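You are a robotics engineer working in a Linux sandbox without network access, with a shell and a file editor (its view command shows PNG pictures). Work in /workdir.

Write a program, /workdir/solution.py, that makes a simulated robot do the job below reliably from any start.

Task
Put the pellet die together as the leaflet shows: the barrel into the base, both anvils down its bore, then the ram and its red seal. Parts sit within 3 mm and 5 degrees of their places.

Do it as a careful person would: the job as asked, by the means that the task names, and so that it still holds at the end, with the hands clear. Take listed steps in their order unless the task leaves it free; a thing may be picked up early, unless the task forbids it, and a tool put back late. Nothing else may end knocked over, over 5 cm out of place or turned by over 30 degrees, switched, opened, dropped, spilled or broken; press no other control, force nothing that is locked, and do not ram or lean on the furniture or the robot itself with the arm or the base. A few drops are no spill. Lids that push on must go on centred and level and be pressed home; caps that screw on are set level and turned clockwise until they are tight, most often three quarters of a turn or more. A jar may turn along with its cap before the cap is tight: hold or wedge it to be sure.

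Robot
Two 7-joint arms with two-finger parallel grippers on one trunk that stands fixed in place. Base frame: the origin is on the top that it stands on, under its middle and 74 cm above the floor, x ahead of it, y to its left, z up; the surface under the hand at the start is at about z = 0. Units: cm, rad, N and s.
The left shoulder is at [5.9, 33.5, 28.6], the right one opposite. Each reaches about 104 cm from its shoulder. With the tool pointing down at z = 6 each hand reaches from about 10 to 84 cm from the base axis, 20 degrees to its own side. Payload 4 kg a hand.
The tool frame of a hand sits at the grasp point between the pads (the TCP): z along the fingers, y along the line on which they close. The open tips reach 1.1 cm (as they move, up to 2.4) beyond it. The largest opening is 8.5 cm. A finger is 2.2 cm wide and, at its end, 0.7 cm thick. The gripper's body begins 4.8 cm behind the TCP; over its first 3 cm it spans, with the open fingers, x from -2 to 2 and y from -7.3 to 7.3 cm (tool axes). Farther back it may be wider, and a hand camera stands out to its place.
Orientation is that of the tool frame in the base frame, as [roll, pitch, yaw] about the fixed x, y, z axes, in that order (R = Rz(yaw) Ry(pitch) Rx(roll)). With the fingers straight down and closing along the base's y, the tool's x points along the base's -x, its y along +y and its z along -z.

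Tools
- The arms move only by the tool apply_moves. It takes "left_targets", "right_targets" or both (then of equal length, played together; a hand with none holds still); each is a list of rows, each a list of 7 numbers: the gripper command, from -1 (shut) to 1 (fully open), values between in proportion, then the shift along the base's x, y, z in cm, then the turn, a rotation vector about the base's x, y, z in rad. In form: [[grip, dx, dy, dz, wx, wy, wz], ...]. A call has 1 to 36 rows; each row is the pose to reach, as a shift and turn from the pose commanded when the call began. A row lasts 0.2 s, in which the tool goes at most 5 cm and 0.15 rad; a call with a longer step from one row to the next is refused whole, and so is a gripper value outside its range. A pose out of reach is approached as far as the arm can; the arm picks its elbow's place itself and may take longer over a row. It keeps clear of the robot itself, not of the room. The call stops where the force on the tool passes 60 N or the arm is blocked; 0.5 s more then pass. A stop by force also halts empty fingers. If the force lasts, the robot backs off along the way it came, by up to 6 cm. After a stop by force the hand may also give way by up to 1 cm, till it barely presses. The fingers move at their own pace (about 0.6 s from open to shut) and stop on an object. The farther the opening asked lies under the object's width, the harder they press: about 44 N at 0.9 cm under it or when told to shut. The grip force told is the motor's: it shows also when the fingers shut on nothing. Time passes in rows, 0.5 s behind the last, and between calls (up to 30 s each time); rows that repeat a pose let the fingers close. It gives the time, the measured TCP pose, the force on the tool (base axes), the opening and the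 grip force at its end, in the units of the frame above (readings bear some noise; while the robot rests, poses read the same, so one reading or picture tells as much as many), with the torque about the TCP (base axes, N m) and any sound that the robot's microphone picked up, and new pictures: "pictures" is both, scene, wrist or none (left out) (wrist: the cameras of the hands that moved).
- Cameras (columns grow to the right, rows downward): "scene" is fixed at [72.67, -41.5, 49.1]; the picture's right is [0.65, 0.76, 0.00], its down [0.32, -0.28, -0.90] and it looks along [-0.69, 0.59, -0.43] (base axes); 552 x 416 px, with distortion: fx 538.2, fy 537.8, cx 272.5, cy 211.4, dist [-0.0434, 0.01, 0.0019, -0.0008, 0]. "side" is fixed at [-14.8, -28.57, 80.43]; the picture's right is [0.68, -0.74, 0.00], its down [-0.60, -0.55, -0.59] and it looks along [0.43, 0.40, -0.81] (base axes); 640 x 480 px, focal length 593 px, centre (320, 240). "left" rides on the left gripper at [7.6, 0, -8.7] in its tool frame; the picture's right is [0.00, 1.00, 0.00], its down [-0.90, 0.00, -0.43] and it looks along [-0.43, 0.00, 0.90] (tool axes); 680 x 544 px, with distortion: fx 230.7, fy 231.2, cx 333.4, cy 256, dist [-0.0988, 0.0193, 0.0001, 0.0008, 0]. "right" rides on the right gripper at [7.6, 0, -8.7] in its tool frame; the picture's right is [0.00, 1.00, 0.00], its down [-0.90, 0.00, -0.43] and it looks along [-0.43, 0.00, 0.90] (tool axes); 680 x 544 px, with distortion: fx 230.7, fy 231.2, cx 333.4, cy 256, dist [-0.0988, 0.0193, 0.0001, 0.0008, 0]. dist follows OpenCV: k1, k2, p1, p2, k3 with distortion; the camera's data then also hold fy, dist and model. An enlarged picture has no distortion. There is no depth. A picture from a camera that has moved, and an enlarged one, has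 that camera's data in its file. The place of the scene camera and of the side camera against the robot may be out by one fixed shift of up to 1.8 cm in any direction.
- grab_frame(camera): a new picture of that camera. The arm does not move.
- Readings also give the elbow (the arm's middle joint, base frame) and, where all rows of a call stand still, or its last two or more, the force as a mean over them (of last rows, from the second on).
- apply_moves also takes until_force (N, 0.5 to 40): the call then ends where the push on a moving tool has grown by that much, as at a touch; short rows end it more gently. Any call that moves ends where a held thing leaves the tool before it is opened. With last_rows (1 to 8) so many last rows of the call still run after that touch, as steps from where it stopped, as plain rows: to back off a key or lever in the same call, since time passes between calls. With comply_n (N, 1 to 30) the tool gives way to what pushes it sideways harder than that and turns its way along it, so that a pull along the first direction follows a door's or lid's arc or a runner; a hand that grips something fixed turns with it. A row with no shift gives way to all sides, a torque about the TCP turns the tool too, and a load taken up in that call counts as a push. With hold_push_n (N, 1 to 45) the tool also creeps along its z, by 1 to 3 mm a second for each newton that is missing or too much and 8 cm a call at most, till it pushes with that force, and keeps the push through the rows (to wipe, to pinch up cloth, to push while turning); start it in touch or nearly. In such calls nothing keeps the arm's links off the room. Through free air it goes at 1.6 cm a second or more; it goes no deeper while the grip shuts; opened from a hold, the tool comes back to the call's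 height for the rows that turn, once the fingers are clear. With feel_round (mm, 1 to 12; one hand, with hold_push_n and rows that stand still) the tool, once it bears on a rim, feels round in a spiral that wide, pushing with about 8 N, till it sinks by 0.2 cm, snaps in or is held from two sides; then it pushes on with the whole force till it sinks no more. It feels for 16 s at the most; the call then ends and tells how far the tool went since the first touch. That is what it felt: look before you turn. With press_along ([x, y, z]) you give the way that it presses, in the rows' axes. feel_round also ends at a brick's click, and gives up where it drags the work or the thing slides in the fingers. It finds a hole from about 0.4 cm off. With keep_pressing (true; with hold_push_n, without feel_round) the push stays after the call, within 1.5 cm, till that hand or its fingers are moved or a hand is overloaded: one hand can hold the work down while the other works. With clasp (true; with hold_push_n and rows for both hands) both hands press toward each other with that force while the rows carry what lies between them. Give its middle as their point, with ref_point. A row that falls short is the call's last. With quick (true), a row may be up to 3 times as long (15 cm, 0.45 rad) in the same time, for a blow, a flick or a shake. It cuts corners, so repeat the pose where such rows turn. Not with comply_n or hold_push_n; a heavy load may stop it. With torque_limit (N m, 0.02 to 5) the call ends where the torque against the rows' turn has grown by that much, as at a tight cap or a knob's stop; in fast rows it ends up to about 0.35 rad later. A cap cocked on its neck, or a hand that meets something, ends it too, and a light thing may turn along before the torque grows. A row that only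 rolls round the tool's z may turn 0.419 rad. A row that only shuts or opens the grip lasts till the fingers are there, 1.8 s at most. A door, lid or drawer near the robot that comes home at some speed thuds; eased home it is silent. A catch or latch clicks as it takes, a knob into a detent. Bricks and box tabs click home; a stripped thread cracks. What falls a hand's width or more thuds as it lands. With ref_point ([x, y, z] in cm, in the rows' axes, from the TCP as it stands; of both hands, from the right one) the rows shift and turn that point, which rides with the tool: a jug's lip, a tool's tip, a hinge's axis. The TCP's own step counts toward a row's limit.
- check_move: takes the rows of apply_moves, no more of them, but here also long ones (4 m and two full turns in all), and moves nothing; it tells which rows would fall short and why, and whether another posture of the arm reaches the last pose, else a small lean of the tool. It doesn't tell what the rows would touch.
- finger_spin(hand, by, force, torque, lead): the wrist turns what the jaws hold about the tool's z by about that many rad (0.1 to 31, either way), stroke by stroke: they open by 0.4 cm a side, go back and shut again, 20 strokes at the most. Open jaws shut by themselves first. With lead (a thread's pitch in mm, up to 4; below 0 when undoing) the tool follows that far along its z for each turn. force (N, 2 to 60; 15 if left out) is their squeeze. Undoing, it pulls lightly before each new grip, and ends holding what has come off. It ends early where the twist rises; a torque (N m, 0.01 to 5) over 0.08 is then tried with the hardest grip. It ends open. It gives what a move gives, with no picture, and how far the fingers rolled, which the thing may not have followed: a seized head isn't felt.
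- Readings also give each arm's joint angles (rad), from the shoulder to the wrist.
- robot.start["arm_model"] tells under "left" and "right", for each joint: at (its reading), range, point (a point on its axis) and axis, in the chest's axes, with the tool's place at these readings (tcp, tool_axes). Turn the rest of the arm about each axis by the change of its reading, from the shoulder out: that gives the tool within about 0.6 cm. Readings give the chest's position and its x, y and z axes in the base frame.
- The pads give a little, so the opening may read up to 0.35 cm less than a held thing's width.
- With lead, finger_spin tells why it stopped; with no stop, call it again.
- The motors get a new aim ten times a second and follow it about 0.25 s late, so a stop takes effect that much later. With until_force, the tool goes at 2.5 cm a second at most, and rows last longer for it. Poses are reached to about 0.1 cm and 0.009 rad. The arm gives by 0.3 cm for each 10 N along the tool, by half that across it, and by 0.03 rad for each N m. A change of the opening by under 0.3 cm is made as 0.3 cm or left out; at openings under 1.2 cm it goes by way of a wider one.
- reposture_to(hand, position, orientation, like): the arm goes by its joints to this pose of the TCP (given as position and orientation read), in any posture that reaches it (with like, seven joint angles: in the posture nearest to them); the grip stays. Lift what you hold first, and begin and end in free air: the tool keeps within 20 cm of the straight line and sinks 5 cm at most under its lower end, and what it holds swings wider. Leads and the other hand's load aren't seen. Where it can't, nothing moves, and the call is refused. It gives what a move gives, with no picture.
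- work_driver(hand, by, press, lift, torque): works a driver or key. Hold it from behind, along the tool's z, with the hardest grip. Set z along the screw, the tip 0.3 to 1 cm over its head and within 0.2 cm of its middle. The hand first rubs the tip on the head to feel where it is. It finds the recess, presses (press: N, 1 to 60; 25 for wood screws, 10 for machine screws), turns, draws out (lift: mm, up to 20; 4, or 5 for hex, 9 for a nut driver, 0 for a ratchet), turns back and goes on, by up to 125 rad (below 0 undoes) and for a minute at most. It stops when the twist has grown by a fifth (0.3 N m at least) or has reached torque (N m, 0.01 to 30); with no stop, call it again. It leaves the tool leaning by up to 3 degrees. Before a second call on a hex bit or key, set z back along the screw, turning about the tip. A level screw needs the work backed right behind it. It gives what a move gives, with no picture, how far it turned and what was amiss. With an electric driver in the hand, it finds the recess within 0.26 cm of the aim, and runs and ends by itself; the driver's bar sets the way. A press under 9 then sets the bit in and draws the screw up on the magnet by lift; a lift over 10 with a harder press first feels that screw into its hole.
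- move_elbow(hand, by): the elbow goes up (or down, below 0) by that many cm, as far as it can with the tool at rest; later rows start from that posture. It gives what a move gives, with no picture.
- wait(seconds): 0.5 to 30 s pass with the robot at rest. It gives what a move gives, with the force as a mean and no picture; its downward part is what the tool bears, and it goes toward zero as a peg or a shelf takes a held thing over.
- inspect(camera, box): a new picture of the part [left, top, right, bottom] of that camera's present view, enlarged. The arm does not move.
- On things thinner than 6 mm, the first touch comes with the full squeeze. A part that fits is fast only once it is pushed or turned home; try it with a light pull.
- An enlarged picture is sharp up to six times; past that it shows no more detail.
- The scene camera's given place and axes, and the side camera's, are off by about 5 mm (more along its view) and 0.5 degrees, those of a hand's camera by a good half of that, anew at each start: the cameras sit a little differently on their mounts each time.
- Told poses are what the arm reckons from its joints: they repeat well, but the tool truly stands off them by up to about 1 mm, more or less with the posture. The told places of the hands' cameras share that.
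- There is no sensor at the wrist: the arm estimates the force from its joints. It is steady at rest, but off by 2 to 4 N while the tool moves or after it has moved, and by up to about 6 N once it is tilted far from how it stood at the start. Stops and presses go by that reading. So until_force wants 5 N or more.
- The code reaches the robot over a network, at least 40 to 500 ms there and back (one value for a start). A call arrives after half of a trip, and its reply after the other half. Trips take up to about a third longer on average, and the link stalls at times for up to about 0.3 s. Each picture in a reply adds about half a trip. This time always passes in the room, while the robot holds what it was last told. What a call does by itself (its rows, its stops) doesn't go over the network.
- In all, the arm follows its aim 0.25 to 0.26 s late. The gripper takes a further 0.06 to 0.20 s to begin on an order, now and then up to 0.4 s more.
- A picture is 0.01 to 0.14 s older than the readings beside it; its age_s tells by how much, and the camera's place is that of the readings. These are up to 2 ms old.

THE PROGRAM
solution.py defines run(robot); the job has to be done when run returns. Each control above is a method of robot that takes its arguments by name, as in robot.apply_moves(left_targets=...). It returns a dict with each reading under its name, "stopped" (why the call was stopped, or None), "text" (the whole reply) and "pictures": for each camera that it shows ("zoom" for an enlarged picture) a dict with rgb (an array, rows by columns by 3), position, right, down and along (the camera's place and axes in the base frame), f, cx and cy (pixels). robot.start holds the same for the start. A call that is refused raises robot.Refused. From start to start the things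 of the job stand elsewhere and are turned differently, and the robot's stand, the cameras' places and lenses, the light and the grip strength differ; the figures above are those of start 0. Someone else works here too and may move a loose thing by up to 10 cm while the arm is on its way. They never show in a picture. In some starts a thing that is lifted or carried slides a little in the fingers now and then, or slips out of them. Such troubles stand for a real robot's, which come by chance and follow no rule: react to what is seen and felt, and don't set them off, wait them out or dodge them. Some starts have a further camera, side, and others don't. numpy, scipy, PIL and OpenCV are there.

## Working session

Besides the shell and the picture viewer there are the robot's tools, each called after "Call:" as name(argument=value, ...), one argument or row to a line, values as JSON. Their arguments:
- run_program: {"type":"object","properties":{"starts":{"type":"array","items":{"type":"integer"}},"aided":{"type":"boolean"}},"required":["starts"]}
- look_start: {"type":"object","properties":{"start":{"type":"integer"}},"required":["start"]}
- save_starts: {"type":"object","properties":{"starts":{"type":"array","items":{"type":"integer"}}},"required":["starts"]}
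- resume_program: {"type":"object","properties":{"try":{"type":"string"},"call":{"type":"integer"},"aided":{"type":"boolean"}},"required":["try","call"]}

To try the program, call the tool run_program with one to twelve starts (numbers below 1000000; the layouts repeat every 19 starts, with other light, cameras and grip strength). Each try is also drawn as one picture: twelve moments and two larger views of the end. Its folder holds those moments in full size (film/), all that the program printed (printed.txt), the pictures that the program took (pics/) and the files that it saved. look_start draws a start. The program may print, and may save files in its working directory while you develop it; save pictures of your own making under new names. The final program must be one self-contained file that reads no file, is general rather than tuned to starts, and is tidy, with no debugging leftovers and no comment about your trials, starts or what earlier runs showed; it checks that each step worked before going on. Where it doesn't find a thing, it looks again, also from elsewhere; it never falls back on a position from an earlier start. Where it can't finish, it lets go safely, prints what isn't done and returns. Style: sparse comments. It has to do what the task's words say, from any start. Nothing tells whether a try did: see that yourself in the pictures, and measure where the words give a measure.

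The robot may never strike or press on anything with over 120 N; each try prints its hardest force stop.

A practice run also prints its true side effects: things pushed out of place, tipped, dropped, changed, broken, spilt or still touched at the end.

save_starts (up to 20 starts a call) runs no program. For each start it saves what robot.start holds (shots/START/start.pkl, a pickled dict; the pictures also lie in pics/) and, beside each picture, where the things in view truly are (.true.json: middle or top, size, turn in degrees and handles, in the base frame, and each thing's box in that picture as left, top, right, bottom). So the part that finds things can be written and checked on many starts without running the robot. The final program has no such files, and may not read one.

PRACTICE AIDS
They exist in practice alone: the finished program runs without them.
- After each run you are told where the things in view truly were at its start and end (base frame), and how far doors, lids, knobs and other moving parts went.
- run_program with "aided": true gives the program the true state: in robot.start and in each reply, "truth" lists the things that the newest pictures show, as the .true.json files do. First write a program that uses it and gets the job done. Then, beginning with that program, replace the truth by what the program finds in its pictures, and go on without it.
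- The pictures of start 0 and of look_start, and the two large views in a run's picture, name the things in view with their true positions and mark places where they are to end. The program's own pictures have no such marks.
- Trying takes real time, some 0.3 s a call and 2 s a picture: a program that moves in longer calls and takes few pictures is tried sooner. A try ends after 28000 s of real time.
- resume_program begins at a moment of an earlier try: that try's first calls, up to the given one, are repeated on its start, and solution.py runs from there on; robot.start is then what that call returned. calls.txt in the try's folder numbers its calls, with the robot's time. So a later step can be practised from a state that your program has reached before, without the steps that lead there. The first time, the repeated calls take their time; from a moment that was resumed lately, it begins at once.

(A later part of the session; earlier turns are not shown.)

```bash
cd /workdir && cat p3_arms.py
```

```text
# ---------------------------------------------------------------- arms

FULL_WIDTH, WRIST, UPPER_ARM, FOREARM = 8.5, 30.95, 42.08, 31.43
DOWN = pose(turn=np.pi * X)
TABLE = box((-200, 200), (-200, 200), (-50, -0.02))
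POST = [rod((0, 0, 0), (0, 0, 9), 5.1), box((-11.2, 8.0), (-2.8, 2.8), (8.7, 11.3)),
        rod((0, 0, 11), (-13, 0, 60), 2.6)]


class Setback(Exception):
    """A step went wrong in a way that another attempt may mend."""


@lru_cache(maxsize=64)
def finger_solids(width):
    tip, half, solids = tip_reach(width), PAD_HALF, []
    bend = [(half - PAD_CORNER * (1 - np.sin(a)), tip - PAD_CORNER * (1 - np.cos(a))) for a in np.radians([0, 30, 60, 90])]
    for side in (1, -1):
        face, back = side * width / 2, side * (width / 2 + PAD_THICKNESS)
        solids.append(Solid([(s * x, y, z) for s, y, (x, z) in
                             grid((1, -1), (face, back), bend + [(half, tip - PAD_LENGTH)])]))
        solids.append(Solid(grid((-0.8, 0.8), (back, back + side * 0.5), (tip - 0.9,))
                            + grid((-0.8, 0.8), (back, back + side * 1.0), (tip - 3.6,))))
        solids.append(Solid(grid((-1.9, 1.9), (back, back + side * 1.0), (tip - 3.6,))
                            + grid((-2, 2), (face + side * 3.3,), (tip - 4.7,))
                            + grid((-2, 2), (side * 1.0, side * 6.9), (-7.5,))))
    return solids


@lru_cache(maxsize=64)
def hand_cloud(width):
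    """Points on the outside of the hand, in the tool's frame."""
    body = [box((-2.2, 2.2), (-7.1, 7.1), (-9.8, -6.2)), box((-7, 10.2), (-2.1, 2.1), (-11.9, -7.7)),
            box((3.5, 8.2), (-5, 5), (-16.4, -13.1)), rod((0, 0, -8), (0, 0, -22), 4.4, 10),
            rod((0, 0, -22), (0, 0, -WRIST - 4.5), 5.5, 8)]
    fingers = finger_solids(width)
    return np.vstack([s.wires(1.2 if i % 3 == 2 else 0.8) for i, s in enumerate(fingers)] + [s.wires(3.5) for s in body])


def tool_pose(position, yaw, swing=(0, 0, 0)):
    """A tool that points down, turned by `yaw` and then swung about its own axes."""
    return pose(position, yaw * UP) @ DOWN @ pose(turn=swing)


def yaw_and_swing(tool):
    swing = turn_between(np.eye(4), along((0, 0, 0), -tool[:3, 2]))
    level = pose(turn=-swing) @ tool
    return bearing(level[:3, 0]), swing @ level[:3, :3]


def wrist_of(tool):
    return tool[:3, 3] - WRIST * tool[:3, 2]


def backed(tool, by):
    return shifted(tool, -by * tool[:3, 2])


def densified(path, step, turn):
    poses = []
    for a, b in zip(path, path[1:]):
        shift, swing = b[:3, 3] - a[:3, 3], turn_between(a, b)
        n = int(max(1, np.ceil(np.linalg.norm(shift) / step), np.ceil(np.linalg.norm(swing) / turn)))
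        for k in np.arange(1, n + 1) / n:
            m = pose(turn=k * swing) @ a
            m[:3, 3] = a[:3, 3] + k * shift
            poses.append(m)
    return poses


class Hand:
    """One arm with its gripper and camera."""

    def __init__(self, robot, side):
        self.robot, self.side = robot, side
        self.reading, self.lens = robot.start, robot.start["pictures"][side]
        self.aim = self.measured()
        self.width = FULL_WIDTH
        self.mount = self.told_mount = np.linalg.inv(self.aim) @ View(self.lens).frame
        self.mount_score = 0.0
        foot, joint = np.array(robot.start["arm_model"][side]["point"][:2]) + robot.start["chest position"]
        self.shoulder = np.array([foot[0], foot[1], joint[2]])
        outward = 0.6 * np.sign(self.shoulder[1])
        self.rest = tool_pose(self.shoulder + 33 * heading(outward) + 9 * UP, outward)
        self.load = self.held = None

    def __getitem__(self, name):
        return np.array(self.reading[f"{self.side}_{name}"], float)

    def measured(self):
        return pose(self["position"], Rotation.from_euler("xyz", self["orientation"]).as_rotvec())

    @property
    def opening(self):
        return round(float(self["opening"]), 1)

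    # ---- pictures

    def expected_view(self):
        return View(self.lens, self.aim @ self.mount)

    def view_of(self, picture):
        """The camera's told place is steadier than the told TCP, so the aim is taken from it."""
        self.aim = View(picture).frame @ np.linalg.inv(self.told_mount)
        return View(picture, self.aim @ self.mount)

    def look(self):
        return self.view_of(self.robot.grab_frame(camera=self.side)["pictures"][self.side])

    def enlarge(self, pixel, half_height):
        size = self.expected_view().size
        half = np.clip(half_height, size[1] / 12, size[1] / 2 - 2) * size / size[1]
        middle = np.clip(pixel, half + 1, size - half - 1)
        reply = self.robot.inspect(camera=self.side, box=np.rint([*middle - half, *middle + half]).astype(int).tolist())
        return self.view_of(reply["pictures"]["zoom"])

    def zoom(self, point, radius):
        wide = self.expected_view()
        pixel = wide.project(point)
        if not wide.inside(pixel):
            return self.look()
        return self.enlarge(pixel, np.abs(wide.project(point + radius * wide.frame[:3, 1]) - pixel).max())

    def calibrate(self):
        """Find where the camera truly sits from how it sees the pads."""
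        self.grip(3.0)
        view = View(self.zoom(apply(self.aim, 0.6 * UP), 2.3).picture, self.told_mount)
        options = dict(sigma=[0.5] * 3 + [0.004] * 3, prior=np.eye(4))
        guesses = [pose(self.told_mount[:3, :3] @ d) for d in grid((-0.22, 0, 0.22), (-0.22, 0, 0.22), (-0.45, 0, 0.45))]
        rough, _ = best_fit(view, Pads(self["opening"]), guesses, window=18, **options)
        at, score = max((fit(view, Pads(self["opening"] + d), rough, window=6, **options) for d in (-0.01, 0.01, 0.03)),
                        key=lambda r: r[1])
        if score > max(self.mount_score, 0.45):
            self.mount, self.mount_score = np.linalg.inv(at) @ self.told_mount, score
        print(f"  calibrate {self.side} {score:.2f}", (self.mount - self.told_mount)[:3, 3].round(2))  #DBG

    # ---- shape

    def fingers(self):
        return [s.placed(self.aim) for s in finger_solids(self.opening)]

    def screens(self):
        """What rides on the hand and hides things from its camera."""
        return self.fingers() + ([self.load.part.solid.placed(self.aim @ self.held)] if self.load else [])

    def cloud(self):
        points = hand_cloud(self.opening)
        return np.vstack([points, apply(self.held, self.load.part.solid.wires(1.0))]) if self.load else points

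    def column(self):
        foot = self.shoulder * [1, 1, 0]
        return [rod(foot, self.shoulder, 4.9), rod(self.shoulder - 5.5 * UP, self.shoulder + 5.5 * UP, 7.0)]

    def links(self):
        elbow, wrist = self["elbow"], wrist_of(self.aim)
        return [rod(self.shoulder, elbow, 5.5, 8), rod(elbow, wrist, 5.5, 8), rod(wrist, backed(self.aim, -3)[:3, 3], 9, 8)]

    # ---- reach

    def twist(self, tool):
        return wrap(yaw_and_swing(tool)[0] - bearing(wrist_of(tool) - self.shoulder))

    def strain(self, tool):
        """How near the arm, with its elbow up, comes to its limits; infinite beyond them."""
        span = wrist_of(tool) - self.shoulder
        length = np.linalg.norm(span)
        if not 24.9 < length < 72.3:
            return np.inf
        out = span / length
        lift = unit(UP - out * out[2])
        ahead = (UPPER_ARM ** 2 - FOREARM ** 2 + length ** 2) / (2 * length)
        forearm = unit(span - ahead * out - np.sqrt(UPPER_ARM ** 2 - ahead ** 2) * lift)
        bend, twist = np.arccos(np.clip(forearm @ tool[:3, 2], -1, 1)), abs(self.twist(tool))
        if bend > 1.95 or twist > 2.8:
            return np.inf
        excess = np.array([(29 - length) / 3, (length - 66) / 4, (bend - 1.6) / 0.3, (0.35 - bend) / 0.25, (twist - 2.1) / 0.5])
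        return float(np.sum(np.maximum(excess, 0) ** 2))

    def crossing(self, a, b, curved):
        """A path on which the wrist's last joint stays clear of its stop."""
        (yaw, swing_a), (_, swing_b) = yaw_and_swing(a), yaw_and_swing(b)
        span_a, span_b = wrist_of(a) - self.shoulder, wrist_of(b) - self.shoulder
        sweep = wrap(bearing(span_b) - bearing(span_a))
        turn = sweep + self.twist(b) - self.twist(a)
        count = int(2 + gap(a, b) / 3 + abs(turn) / 0.25 + np.linalg.norm(swing_b - swing_a) / 0.12)
        path = []
        for t in np.arange(1, count + 1) / count:
            m = tool_pose((1 - t) * a[:3, 3] + t * b[:3, 3], yaw + t * turn, (1 - t) * swing_a + t * swing_b)
            if curved:
                radius = (1 - t) * np.hypot(*span_a[:2]) + t * np.hypot(*span_b[:2])
                wrist = self.shoulder + radius * heading(bearing(span_a) + t * sweep)
                m = shifted(m, (wrist - wrist_of(m)) * [1, 1, 0])
            path.append(m)
        return path

    def route(self, start, goal, cloud, solids, lowest=0.0):
        """Legs that lead up, across and down without touching the solids, or None."""
        def room(tool):
            return clearances(apply(tool, cloud), solids, 2.0).min()

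        ends = [(end, room(end)) for end in (start, goal)]
        level = max(start[2, 3], goal[2, 3], lowest)
        best = None, -np.inf
        for rise, out, back, curved in sorted(grid((0, 4, 9, 16, 26), (0, 5), (0, 5), (False, True)), key=sum):
            a, b = backed(start, out), backed(goal, back)
            height = max(level + rise, a[2, 3], b[2, 3])
            if rise and height > 48:
                continue
            top_a, top_b = (shifted(m, (height - m[2, 3]) * UP) for m in (a, b))
            legs = [densified([start, a, top_a], 2, 1), self.crossing(top_a, top_b, curved), densified([top_b, b, goal], 2, 1)]
            slack = 0.0
            for tool in itertools.chain(*legs):
                free = room(tool)
                need = min([1.5] + [0.8 * r + 0.12 * gap(tool, end) for end, r in ends])
                slack = min(slack, free - need + 0.05)
                stuck = gap(tool, start) > 3 and self.strain(tool) == np.inf
                if stuck or slack <= best[1] or free < min([0.4] + [r - 0.1 for _, r in ends]):
                    break
            else:
                best = legs, slack
                if slack >= 0:
                    break
        return best[0]

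    # ---- moves

    def rows(self, poses):
        rows, last = [], np.zeros(3)
        for m in poses:
            turn = turn_between(self.aim, m)
            last = min((turn + k * 2 * np.pi * unit(turn) for k in (-1, 0, 1)), key=lambda t: np.linalg.norm(t - last))
            rows.append([2 * self.width / FULL_WIDTH - 1, *(m[:3, 3] - self.aim[:3, 3]).tolist(), *last.tolist()])
        return {f"{self.side}_targets": rows}

    def reaches(self, *paths):
        share = 34 // len(paths)
        poses = [path[i] for path in paths for i in np.unique(np.linspace(len(path) - 1, 0, share).round().astype(int))]
        try:
            text = self.robot.check_move(**self.rows(poses))["text"]
        except self.robot.Refused as refusal:
            print("  check refused", refusal)  #DBG
            return False
        if "every row is in reach" not in text: print("  check:", text[:300])  #DBG
        return "every row is in reach" in text

    def play(self, path, step, **options):
        """Run through the poses; returns why the arm stopped on the way, or None."""
        poses = densified([self.aim] + list(path), step, 0.11)
        while poses:
            count = min(36, next((i for i, m in enumerate(poses) if swing_between(self.aim, m) > 1.6), 36))
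            batch, poses = poses[:count], poses[count:]
            self.reading = self.robot.apply_moves(**self.rows(batch), **options)
            self.aim = batch[-1]
            if self.reading["stopped"]:
                self.aim = self.measured()
                return self.reading["stopped"]
        return None

    def move(self, *path, step=4.5, **options):
        """Go through free air."""
        stop = self.play(path, min(step, 3.0) if self.load else step, **options)
        reached = self.measured()
        if stop or gap(reached, self.aim) > 0.6 or swing_between(reached, self.aim) > 0.05:
            self.aim = reached
            raise Setback(f"the {self.side} arm stopped short: {stop or 'out of reach'}")

    def unwind(self):
        """Turn the last joint away from its stop."""
        sense = np.sign(self.robot.start["arm_model"][self.side]["axis"][-1][2])
        turn = -0.5 * sense * self["joint angles"][-1]
        self.move(pose(self.aim[:3, 3], turn * UP) @ shifted(self.aim, -self.aim[:3, 3]))

    def follow(self, legs):
        for leg in legs:
            if gap(self.aim, leg[-1]) > 0.3 or swing_between(self.aim, leg[-1]) > 0.01:
                self.move(*leg)

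    def grip(self, width):
        if width != self.width:
            self.width = width
            self.reading = self.robot.apply_moves(**self.rows([self.aim] * 2))
```

```bash
cd /workdir && cat p1_vision.py
```

```text
"""Assemble the pellet die: barrel into the base, two anvils, the ram, then the red seal.

Units are cm, rad and N. A pose is a 4x4 matrix; a part's axis is its pose's z.
"""
import itertools
from dataclasses import dataclass, field
from functools import cached_property, lru_cache

import cv2
import numpy as np
from numpy.lib.stride_tricks import sliding_window_view
from scipy.spatial import ConvexHull
from scipy.spatial.transform import Rotation

X, Y, UP = np.eye(3)


# ---------------------------------------------------------------- geometry

def unit(v):
    return v / np.maximum(np.linalg.norm(v, axis=-1, keepdims=True), 1e-9)


def wrap(angle):
    return (angle + np.pi) % (2 * np.pi) - np.pi


def heading(angle):
    return np.array([np.cos(angle), np.sin(angle), 0.0])


def bearing(v):
    return np.arctan2(v[1], v[0])


def pose(position=(0, 0, 0), turn=(0, 0, 0)):
    m = np.eye(4)
    m[:3, :3] = cv2.Rodrigues(np.array(turn, float))[0]
    m[:3, 3] = position
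    return m


def along(position, axis):
    """The pose at `position` whose z is `axis`."""
    cross = np.cross(UP, axis)
    hinge = unit(cross) if cross.any() else X
    return pose(position, hinge * np.arctan2(np.linalg.norm(cross), axis[2]))


def shifted(m, by):
    m = m.copy()
    m[:3, 3] += by
    return m


def apply(m, points):
    return np.asarray(points) @ m[:3, :3].T + m[:3, 3]


def turn_between(a, b):
    return Rotation.from_matrix(b[:3, :3] @ a[:3, :3].T).as_rotvec()


def swing_between(a, b):
    return np.linalg.norm(turn_between(a, b))


def gap(a, b):
    return np.linalg.norm(a[:3, 3] - b[:3, 3])


def flat_gap(a, b):
    return np.linalg.norm(a[:2, 3] - b[:2, 3])


def tilt(m):
    return np.arccos(min(abs(m[2, 2]), 1))


def circle(n):
    angle = np.arange(n) * 2 * np.pi / n
    return np.column_stack([np.cos(angle), np.sin(angle), np.zeros(n)])


def segments(pairs, spacing):
    """Points and tangents along straight edges."""
    points, tangents = [], []
    for a, b in np.asarray(pairs, float):
        n = max(2, int(np.linalg.norm(b - a) / spacing))
        points.append(a + np.outer((np.arange(n) + 0.5) / n, b - a))
        tangents.append(np.tile(unit(b - a), (n, 1)))
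    return np.vstack(points), np.vstack(tangents)


def joined(edge_sets):
    return tuple(np.vstack(column) for column in zip(*edge_sets))


class Solid:
    """A convex body, as the planes that bound it."""

    def __init__(self, corners):
        self.corners = np.asarray(corners, float)
        self.hull = ConvexHull(self.corners)
        self.planes = np.unique(self.hull.equations.round(5), axis=0)
        self.low, self.high = self.corners.min(0), self.corners.max(0)

    def placed(self, at):
        return Solid(apply(at, self.corners))

    def distance(self, points):
        return (points @ self.planes[:, :3].T + self.planes[:, 3]).max(-1)

    def hides(self, eye, points):
        start = self.planes[:, :3] @ eye + self.planes[:, 3]
        end = points @ self.planes[:, :3].T + self.planes[:, 3]
        cut = start / np.where(start == end, 1e-9, start - end)
        enter = np.where(start > 0, np.where(end < 0, cut, np.inf), 0).max(-1)
        leave = np.where((start <= 0) & (end > 0), cut, 1).min(-1)
        return enter < leave

    def wires(self, spacing):
        pairs = {tuple(sorted(p)) for face in self.hull.simplices for p in itertools.combinations(face, 2)}
        inner, _ = segments(self.corners[sorted(pairs)], spacing)
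        return np.vstack([self.corners[self.hull.vertices], inner])


def grid(*ranges):
    return list(itertools.product(*ranges))


def box(*ranges):
    return Solid(grid(*ranges))


def rod(a, b, radius, sides=16):
    a, b = np.array(a, float), np.array(b, float)
    ring = apply(along(a, unit(b - a)), radius * circle(sides))
    return Solid(np.vstack([ring, ring + b - a]))


def hidden_by(solids, eye, points):
    hidden = np.zeros(len(points), bool)
    for solid in solids:
        hidden |= solid.hides(eye, points)
    return hidden


def clearances(points, solids, limit):
    """The least distance from the points to each solid, up to `limit`."""
    low, high = points.min(0) - limit, points.max(0) + limit
    return np.array([min(limit, s.distance(points).min()) if np.all((s.high > low) & (s.low < high)) else limit
                     for s in solids])


# ---------------------------------------------------------------- shapes

@dataclass(eq=False)
class Part:
    """A turned part, with its origin in its middle."""
    name: str
    radius: float
    height: float
    chamfer: float
    bore: float = 0.0
    bore_chamfer: float = 0.0
    bands: tuple = ()

    @cached_property
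    def solid(self):
        end = (self.height / 2 - 0.02) * UP
        return rod(-end, end, self.radius - 0.02)

    @property
    def extent(self):
        return np.hypot(self.radius, self.height / 2)

    def middle_height(self, lean):
        return self.radius * np.sin(lean) + self.height / 2 * np.cos(lean)

    def edges(self, eye, n=48):
        """Points and tangents of the rims and flanks that are seen from `eye`."""
        r, h, c, k = self.radius, self.height / 2, self.chamfer, self.bore_chamfer
        out = circle(n)
        around = out[:, [1, 0, 2]] * [-1, 1, 0]
        rims = [(r, z, [(1, 0)]) for z in self.bands]
        for s in (1, -1):
            rims += [(r - c, s * h, [(0, s), (1, s)]), (r, s * (h - c), [(1, 0), (1, s)])]
            if self.bore and s * eye[2] > h:
                rims += [(self.bore + k, s * h, [(0, s)]), (self.bore, s * (h - k), [(-1, s)])]
        edges = []
        for radius, z, faces in rims:
            seen = np.any([a * (out @ eye - radius) + b * (eye[2] - z) > 0 for a, b in faces], 0)
            edges.append((radius * out[seen] + z * UP, around[seen]))
        reach = np.hypot(*eye[:2])
        if reach > 1.5 * r:
            count = np.clip(self.height * reach / np.linalg.norm(eye) * n / (2 * np.pi * r), 2, n / 2)
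            feet = [r * heading(bearing(eye) + s * np.arccos(r / reach)) for s in (1, -1)]
            edges.append(segments([(f - (h - c) * UP, f + (h - c) * UP) for f in feet], self.height / count))
        return joined(edges)


BASE = Part("base", 3.6, 2.4, 0.045, 2.03, 0.12)
BARREL = Part("barrel", 2.0, 4.0, 0.055, 0.665, 0.12, bands=(-0.245, 0.15))
ANVIL = Part("anvil", 0.65, 1.0, 0.05)
RAM = Part("ram", 0.65, 5.8, 0.1)
SEAL = Part("seal", 1.3, 1.0, 0.05, 0.675, 0.1)


class Stack:
    """Parts on one axis, each with the height of its middle over the stack's origin."""

    def __init__(self, layers):
        self.layers = layers

    def edges(self, eye, n=48):
        edges = []
        for i, (part, z) in enumerate(self.layers):
            points, tangents = part.edges(eye - z * UP, n)
            points = points + z * UP
            shown = np.ones(len(points), bool)
            for other, level in self.layers[:i] + self.layers[i + 1:]:
                shown &= ~other.solid.hides(eye - level * UP, points - level * UP)
            edges.append((points[shown], tangents[shown]))
        return joined(edges)


class Holder:
    """The blue plate with the ram's socket; its origin is on the table."""
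    half, top = np.array([9.0, 6.0]), 0.8
    socket, socket_radius, socket_top = np.array([6.0, 2.5, 0.0]), 1.4, 2.4

    def edges(self, eye, n=48):
        plate = [(x * self.half[0], y * self.half[1], self.top) for x, y in ((1, 1), (-1, 1), (-1, -1), (1, -1))]
        label = [((-4, y, self.top), (4, y, self.top)) for y in (-5.8, -4.75)]
        out = circle(n // 2)
        rim = self.socket + self.socket_radius * out + self.socket_top * UP
        return joined([segments(list(zip(plate, plate[1:] + plate[:1])) + label, 30 / n), (rim, np.cross(UP, out))])

    def covers(self, at, point, margin):
        return bool(np.all(np.abs(apply(np.linalg.inv(at), point)[:2]) < self.half + margin))

    def on_label(self, at, points):
        local = apply(np.linalg.inv(at), points)
        return (np.abs(local[:, 0]) < 4.8) & (np.abs(local[:, 1] + 5.3) < 1)

    def solids(self, at):
        plate = box(*[(-h, h) for h in self.half], (0, self.top - 0.02))
        socket = rod(self.socket, self.socket + self.socket_top * UP, self.socket_radius)
        return plate.placed(at), socket.placed(at)


HOLDER = Holder()
PAD_HALF, PAD_LENGTH, PAD_CORNER, PAD_RUBBER, PAD_THICKNESS = 1.1, 3.75, 0.5, 0.158, 0.66


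def tip_reach(width):
    """How far the finger tips stand beyond the TCP."""
    return np.interp(width, [0, 1.3, 2.6, 4, 5, 6, 7.3, 8.5], [2.42, 2.44, 2.39, 2.25, 2.09, 1.89, 1.53, 1.09])


class Pads:
    """The finger pads in the tool's frame."""

    def __init__(self, width):
        self.width = width

    def edges(self, eye, n=48):
        half, r, tip = PAD_HALF, PAD_CORNER, tip_reach(self.width)
        root, pairs = tip - PAD_LENGTH, []
        centre = np.array([half - r, 0, tip - r])
        sight = unit((centre - eye) * [1, 0, 1])
        crown = centre + r * np.array([sight[2], 0, -sight[0]])
        for s in (1, -1):
            face, seam, back = (s * (self.width / 2 + d) for d in (0, PAD_RUBBER, PAD_THICKNESS))
            pairs += [((half, y, root + 0.1), (half, y, tip - r - 0.1)) for y in (seam, back)]
            pairs += [((half, seam, root), (half, back, root)),
                      ((-half, face, root + 1.2), (-half, face, tip - r - 0.1)),
                      ((half - r - 0.1, face, tip), (r + 0.1 - half, face, tip)),
                      (crown + (face + s * 0.1) * Y, crown + (back - s * 0.1) * Y)]
        return joined(segments([p], np.linalg.norm(np.subtract(*p)) * 4 / n) for p in pairs)


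# ---------------------------------------------------------------- pictures

class View:
    """A picture with its camera model; `frame` has the axes right, down and along."""

    def __init__(self, picture, frame=None):
        self.picture, self.rgb = picture, picture["rgb"]
        if frame is None:
            frame = np.eye(4)
            frame[:3] = np.column_stack([picture[k] for k in ("right", "down", "along", "position")])
        self.frame, self.eye = frame, frame[:3, 3]
        self.f = np.array([picture["f"], picture.get("fy", picture["f"])])
        self.centre = np.array([picture["cx"], picture["cy"]]) - 0.5
        self.dist = np.asarray(picture.get("dist", np.zeros(5)), float)
        self.size = np.array(self.rgb.shape[1::-1])

    def shrunk(self, factor):
        size = np.rint(self.size * min(factor, 1)).astype(int)
        ratio = size / self.size
        (f, fy), (cx, cy) = self.f * ratio, (self.centre + 0.5) * ratio
        rgb = cv2.resize(self.rgb, size.tolist(), interpolation=cv2.INTER_AREA)
        return View(dict(rgb=rgb, f=f, fy=fy, cx=cx, cy=cy, dist=self.dist), self.frame)

    def project(self, points):
        local = (np.asarray(points) - self.eye) @ self.frame[:3, :3]
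        xy = local[..., :2] / np.maximum(local[..., 2:], 1e-3)
        r2 = np.minimum(np.sum(xy ** 2, -1, keepdims=True), 9)
        k1, k2, p1, p2 = self.dist[:4]
        skew = 2 * xy * (xy @ [p2, p1])[..., None] + r2 * [p2, p1]
        return (xy * (1 + k1 * r2 + k2 * r2 ** 2) + skew) * self.f + self.centre

    def on_plane(self, pixels, z):
        xy = (np.asarray(pixels, float).reshape(-1, 1, 2) - self.centre) / self.f
        xy = cv2.undistortPoints(xy, np.eye(3), self.dist).reshape(-1, 2)
        rays = np.column_stack([xy, np.ones(len(xy))]) @ self.frame[:3, :3].T
        return self.eye + rays * ((z - self.eye[2]) / np.minimum(rays[:, 2:], -1e-3))

    def inside(self, pixels, margin=2):
        return np.all((pixels >= margin) & (pixels < self.size - 1 - margin), -1)

    def scale(self, point):
        """Pixels for each cm at `point`."""
        return self.f[0] / max((point - self.eye) @ self.frame[:3, 2], 1.0)

    def trace(self, points, tangents):
        pixels = self.project(points)
        t = unit(self.project(points + 0.01 * tangents) - pixels)
        return pixels, t[:, ::-1] * [1, -1]

    @cached_property
    def channels(self):
        return cv2.split(cv2.GaussianBlur(self.rgb.astype(np.float32), (0, 0), 0.7))

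    @cached_property
    def red(self):
        r, g, b = self.channels
        return ((r - g) / (r + g + 20) > 0.27) & (r > b)

    @cached_property
    def tone(self):
        return cv2.GaussianBlur(22 * np.sqrt(self.rgb.astype(np.float32) + 8), (0, 0), 0.9)

    @cached_property
    def gradients(self):
        gx = cv2.Sobel(self.tone, cv2.CV_32F, 1, 0, scale=1 / 8)
        gy = cv2.Sobel(self.tone, cv2.CV_32F, 0, 1, scale=1 / 8)
        return (gx * gx).mean(2), (gy * gy).mean(2), (gx * gy).mean(2)

    @cached_property
    def grain(self):
        xx, yy, _ = self.gradients
        return max(1.0, 3 * float(np.sqrt(np.percentile((xx + yy)[::3, ::3], 35))))

    @cached_property
    def directions(self):
        """Edge directions as doubled angles, weighted by a strength that saturates."""
        xx, yy, xy = self.gradients
        return (xx - yy + 2j * xy).astype(np.complex64) / (xx + yy + self.grain ** 2)

    def edge_offsets(self, pixels, normals, window):
        """For each point, the offset along its normal to the likeliest edge, and its weight."""
        steps = np.arange(-int(window) - 2, int(window) + 3)
        profile = 0
        for side in (-1.5, 0, 1.5):
            at = (pixels + side * normals[:, ::-1] * [1, -1])[:, None] + steps[:, None] * normals[:, None]
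            profile = profile + cv2.remap(self.tone, at.astype(np.float32), None, cv2.INTER_LINEAR,
                                          borderMode=cv2.BORDER_REPLICATE) / 3
        slope = np.sqrt(np.mean((profile[:, 2:] - profile[:, :-2]) ** 2, 2)) / 2
        before, here, after = slope[:, :-2], slope[:, 1:-1], slope[:, 2:]
        offset = steps[2:-2] + 0.5 * (before - after) / np.minimum(before - 2 * here + after, -1e-6)
        strength = ((here > before) & (here >= after)) * here ** 2 / (here ** 2 + (2 * self.grain) ** 2)
        best = np.argmax(strength * np.exp(-1.5 * (offset / window) ** 2), 1)[:, None]
        return np.take_along_axis(offset, best, 1)[:, 0], np.take_along_axis(strength, best, 1)[:, 0]


def visible_edges(view, shape, at, screens=(), n=48):
    """The shape's edge points in the picture, but for those behind the solids in `screens`."""
    points, tangents = shape.edges(apply(np.linalg.inv(at), view.eye), n)
    points, tangents = apply(at, points), tangents @ at[:3, :3].T
    pixels, normals = view.trace(points, tangents)
    keep = view.inside(pixels) & ~hidden_by(screens, view.eye, points)
    return points[keep], pixels[keep], normals[keep]


def share_in_view(view, shape, at, screens=()):
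    return len(visible_edges(view, shape, at, screens)[0]) / len(shape.edges(apply(np.linalg.inv(at), view.eye))[0])


def agreement(view, shape, at, screens=()):
    """The share of the shape's edges that the picture shows, from 0 to 1."""
    points, pixels, normals = visible_edges(view, shape, at, screens)
    if len(points) < 40:
        return 0.0
    offset, strength = view.edge_offsets(pixels, normals, 2)
    u, v = np.rint(pixels + np.clip(offset, -2, 2)[:, None] * normals).astype(int).T
    aligned = (view.directions[v, u] * (normals @ [1, -1j]) ** 2).real
    return float(np.mean(np.maximum(aligned, 0) ** 2 * (strength > 0) * np.exp(-(offset / 1.5) ** 2)))


def fit(view, shape, guess, sigma, window=8, screens=(), prior=None, axes=np.eye(3)):
    """Lay the shape's edges on the picture's; `sigma` is the prior's spread along and about `axes`."""
    prior = guess if prior is None else prior
    sigma, at = np.asarray(sigma, float), guess.copy()
    for w in np.geomspace(max(window, 2), 2, 7):
        points, pixels, normals = visible_edges(view, shape, at, screens, 72)
        if len(points) < 20:
            break
        offset, strength = view.edge_offsets(pixels, normals, w)
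        motions = [np.broadcast_to(a, points.shape) for a in axes.T]
        motions += [np.cross(a, points - at[:3, 3]) for a in axes.T]
        jac = np.sum((view.project(points + 1e-3 * np.array(motions)) - pixels) * normals, 2).T / 1e-3
        away = np.r_[(at[:3, 3] - prior[:3, 3]) @ axes, turn_between(prior, at) @ axes]
        step = np.zeros(6)
        for spread in (w, w / 2, w / 3):
            weight = strength / (1 + ((offset - jac @ step) / spread) ** 2) ** 2 / (2 * w) ** 2
            normal = jac.T @ (jac * weight[:, None]) + np.diag(sigma ** -2)
            step = np.linalg.solve(normal, jac.T @ (weight * offset) - away / sigma ** 2)
        at[:3, :3] = pose(turn=axes @ step[3:])[:3, :3] @ at[:3, :3]
        at[:3, 3] += axes @ step[:3]
    return at, agreement(view, shape, at, screens)


def best_fit(view, shape, guesses, sigma, window=8, **options):
    return max((fit(view, shape, guess, sigma, window, **options) for guess in guesses), key=lambda r: r[1])


def nudged(at, step, axes=(X, Y)):
    return [at] + [shifted(at, s * step * axis) for axis in axes for s in (1, -1)]


def search(view, shape, rests, wanted, part, count):
    """The poses at which the shape, of about the part's size, best matches the picture.

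    Each of `rests` is a way in which the shape may stand at the origin; `wanted` tells
    for an array of positions whether they are to be tried.
    """
    pixels_per_cm = max(5, 12 / part.radius)
    small = view.shrunk(pixels_per_cm / view.scale(view.on_plane(view.size / 2, 0)[0]))
    bins, pad, cell = 12, 64, int(np.clip(0.14 * small.f[0], 12, 90))
    turns = np.exp(-2j * np.pi * np.arange(bins) / bins).astype(np.complex64)
    match = (small.directions * turns[:, None, None]).real
    match = np.pad(match * np.abs(match), ((0, 0), (pad, pad + cell), (pad, pad + cell)))
    windows = sliding_window_view(match, (cell, cell), axis=(1, 2))
    found = []
    for corner in map(np.array, grid(*(range(0, n, cell) for n in small.size))):
        middle = corner + cell // 2
        probes = corner + cell * np.array(grid(*[np.linspace(0, 1, 4)] * 2))
        if not wanted(small.on_plane(probes, rests[0][2, 3])).any():
            continue
        for rest in rests:
            at = rest.copy()
            at[:3, 3] = small.on_plane(middle, rest[2, 3])[0]
            points, tangents = shape.edges(apply(np.linalg.inv(at), small.eye), 28)
            pixels, normals = small.trace(apply(at, points), tangents @ at[:3, :3].T)
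            u, v = (np.clip(np.rint(pixels - middle), -pad, pad).astype(int) + corner + pad).T
            k = np.rint(np.angle(normals @ [1, 1j]) * bins / np.pi).astype(int) % bins
            scores = windows[k, v, u].mean(0)
            peaks = (scores == cv2.dilate(scores, np.ones((9, 9)))) & (scores > 0.15)
            found += [(scores[row, col], corner + (col, row), rest) for row, col in np.argwhere(peaks)]
    poses = []
    for _, pixel, rest in sorted(found, key=lambda f: -f[0])[:60 * count]:
        at = rest.copy()
        at[:3, 3] = small.on_plane(pixel, rest[2, 3])[0]
        if len(poses) < count and sum(gap(at, p) < 8 / pixels_per_cm for p in poses) < 2 and wanted(at[None, :3, 3])[0]:
            poses.append(at)
    return poses
```

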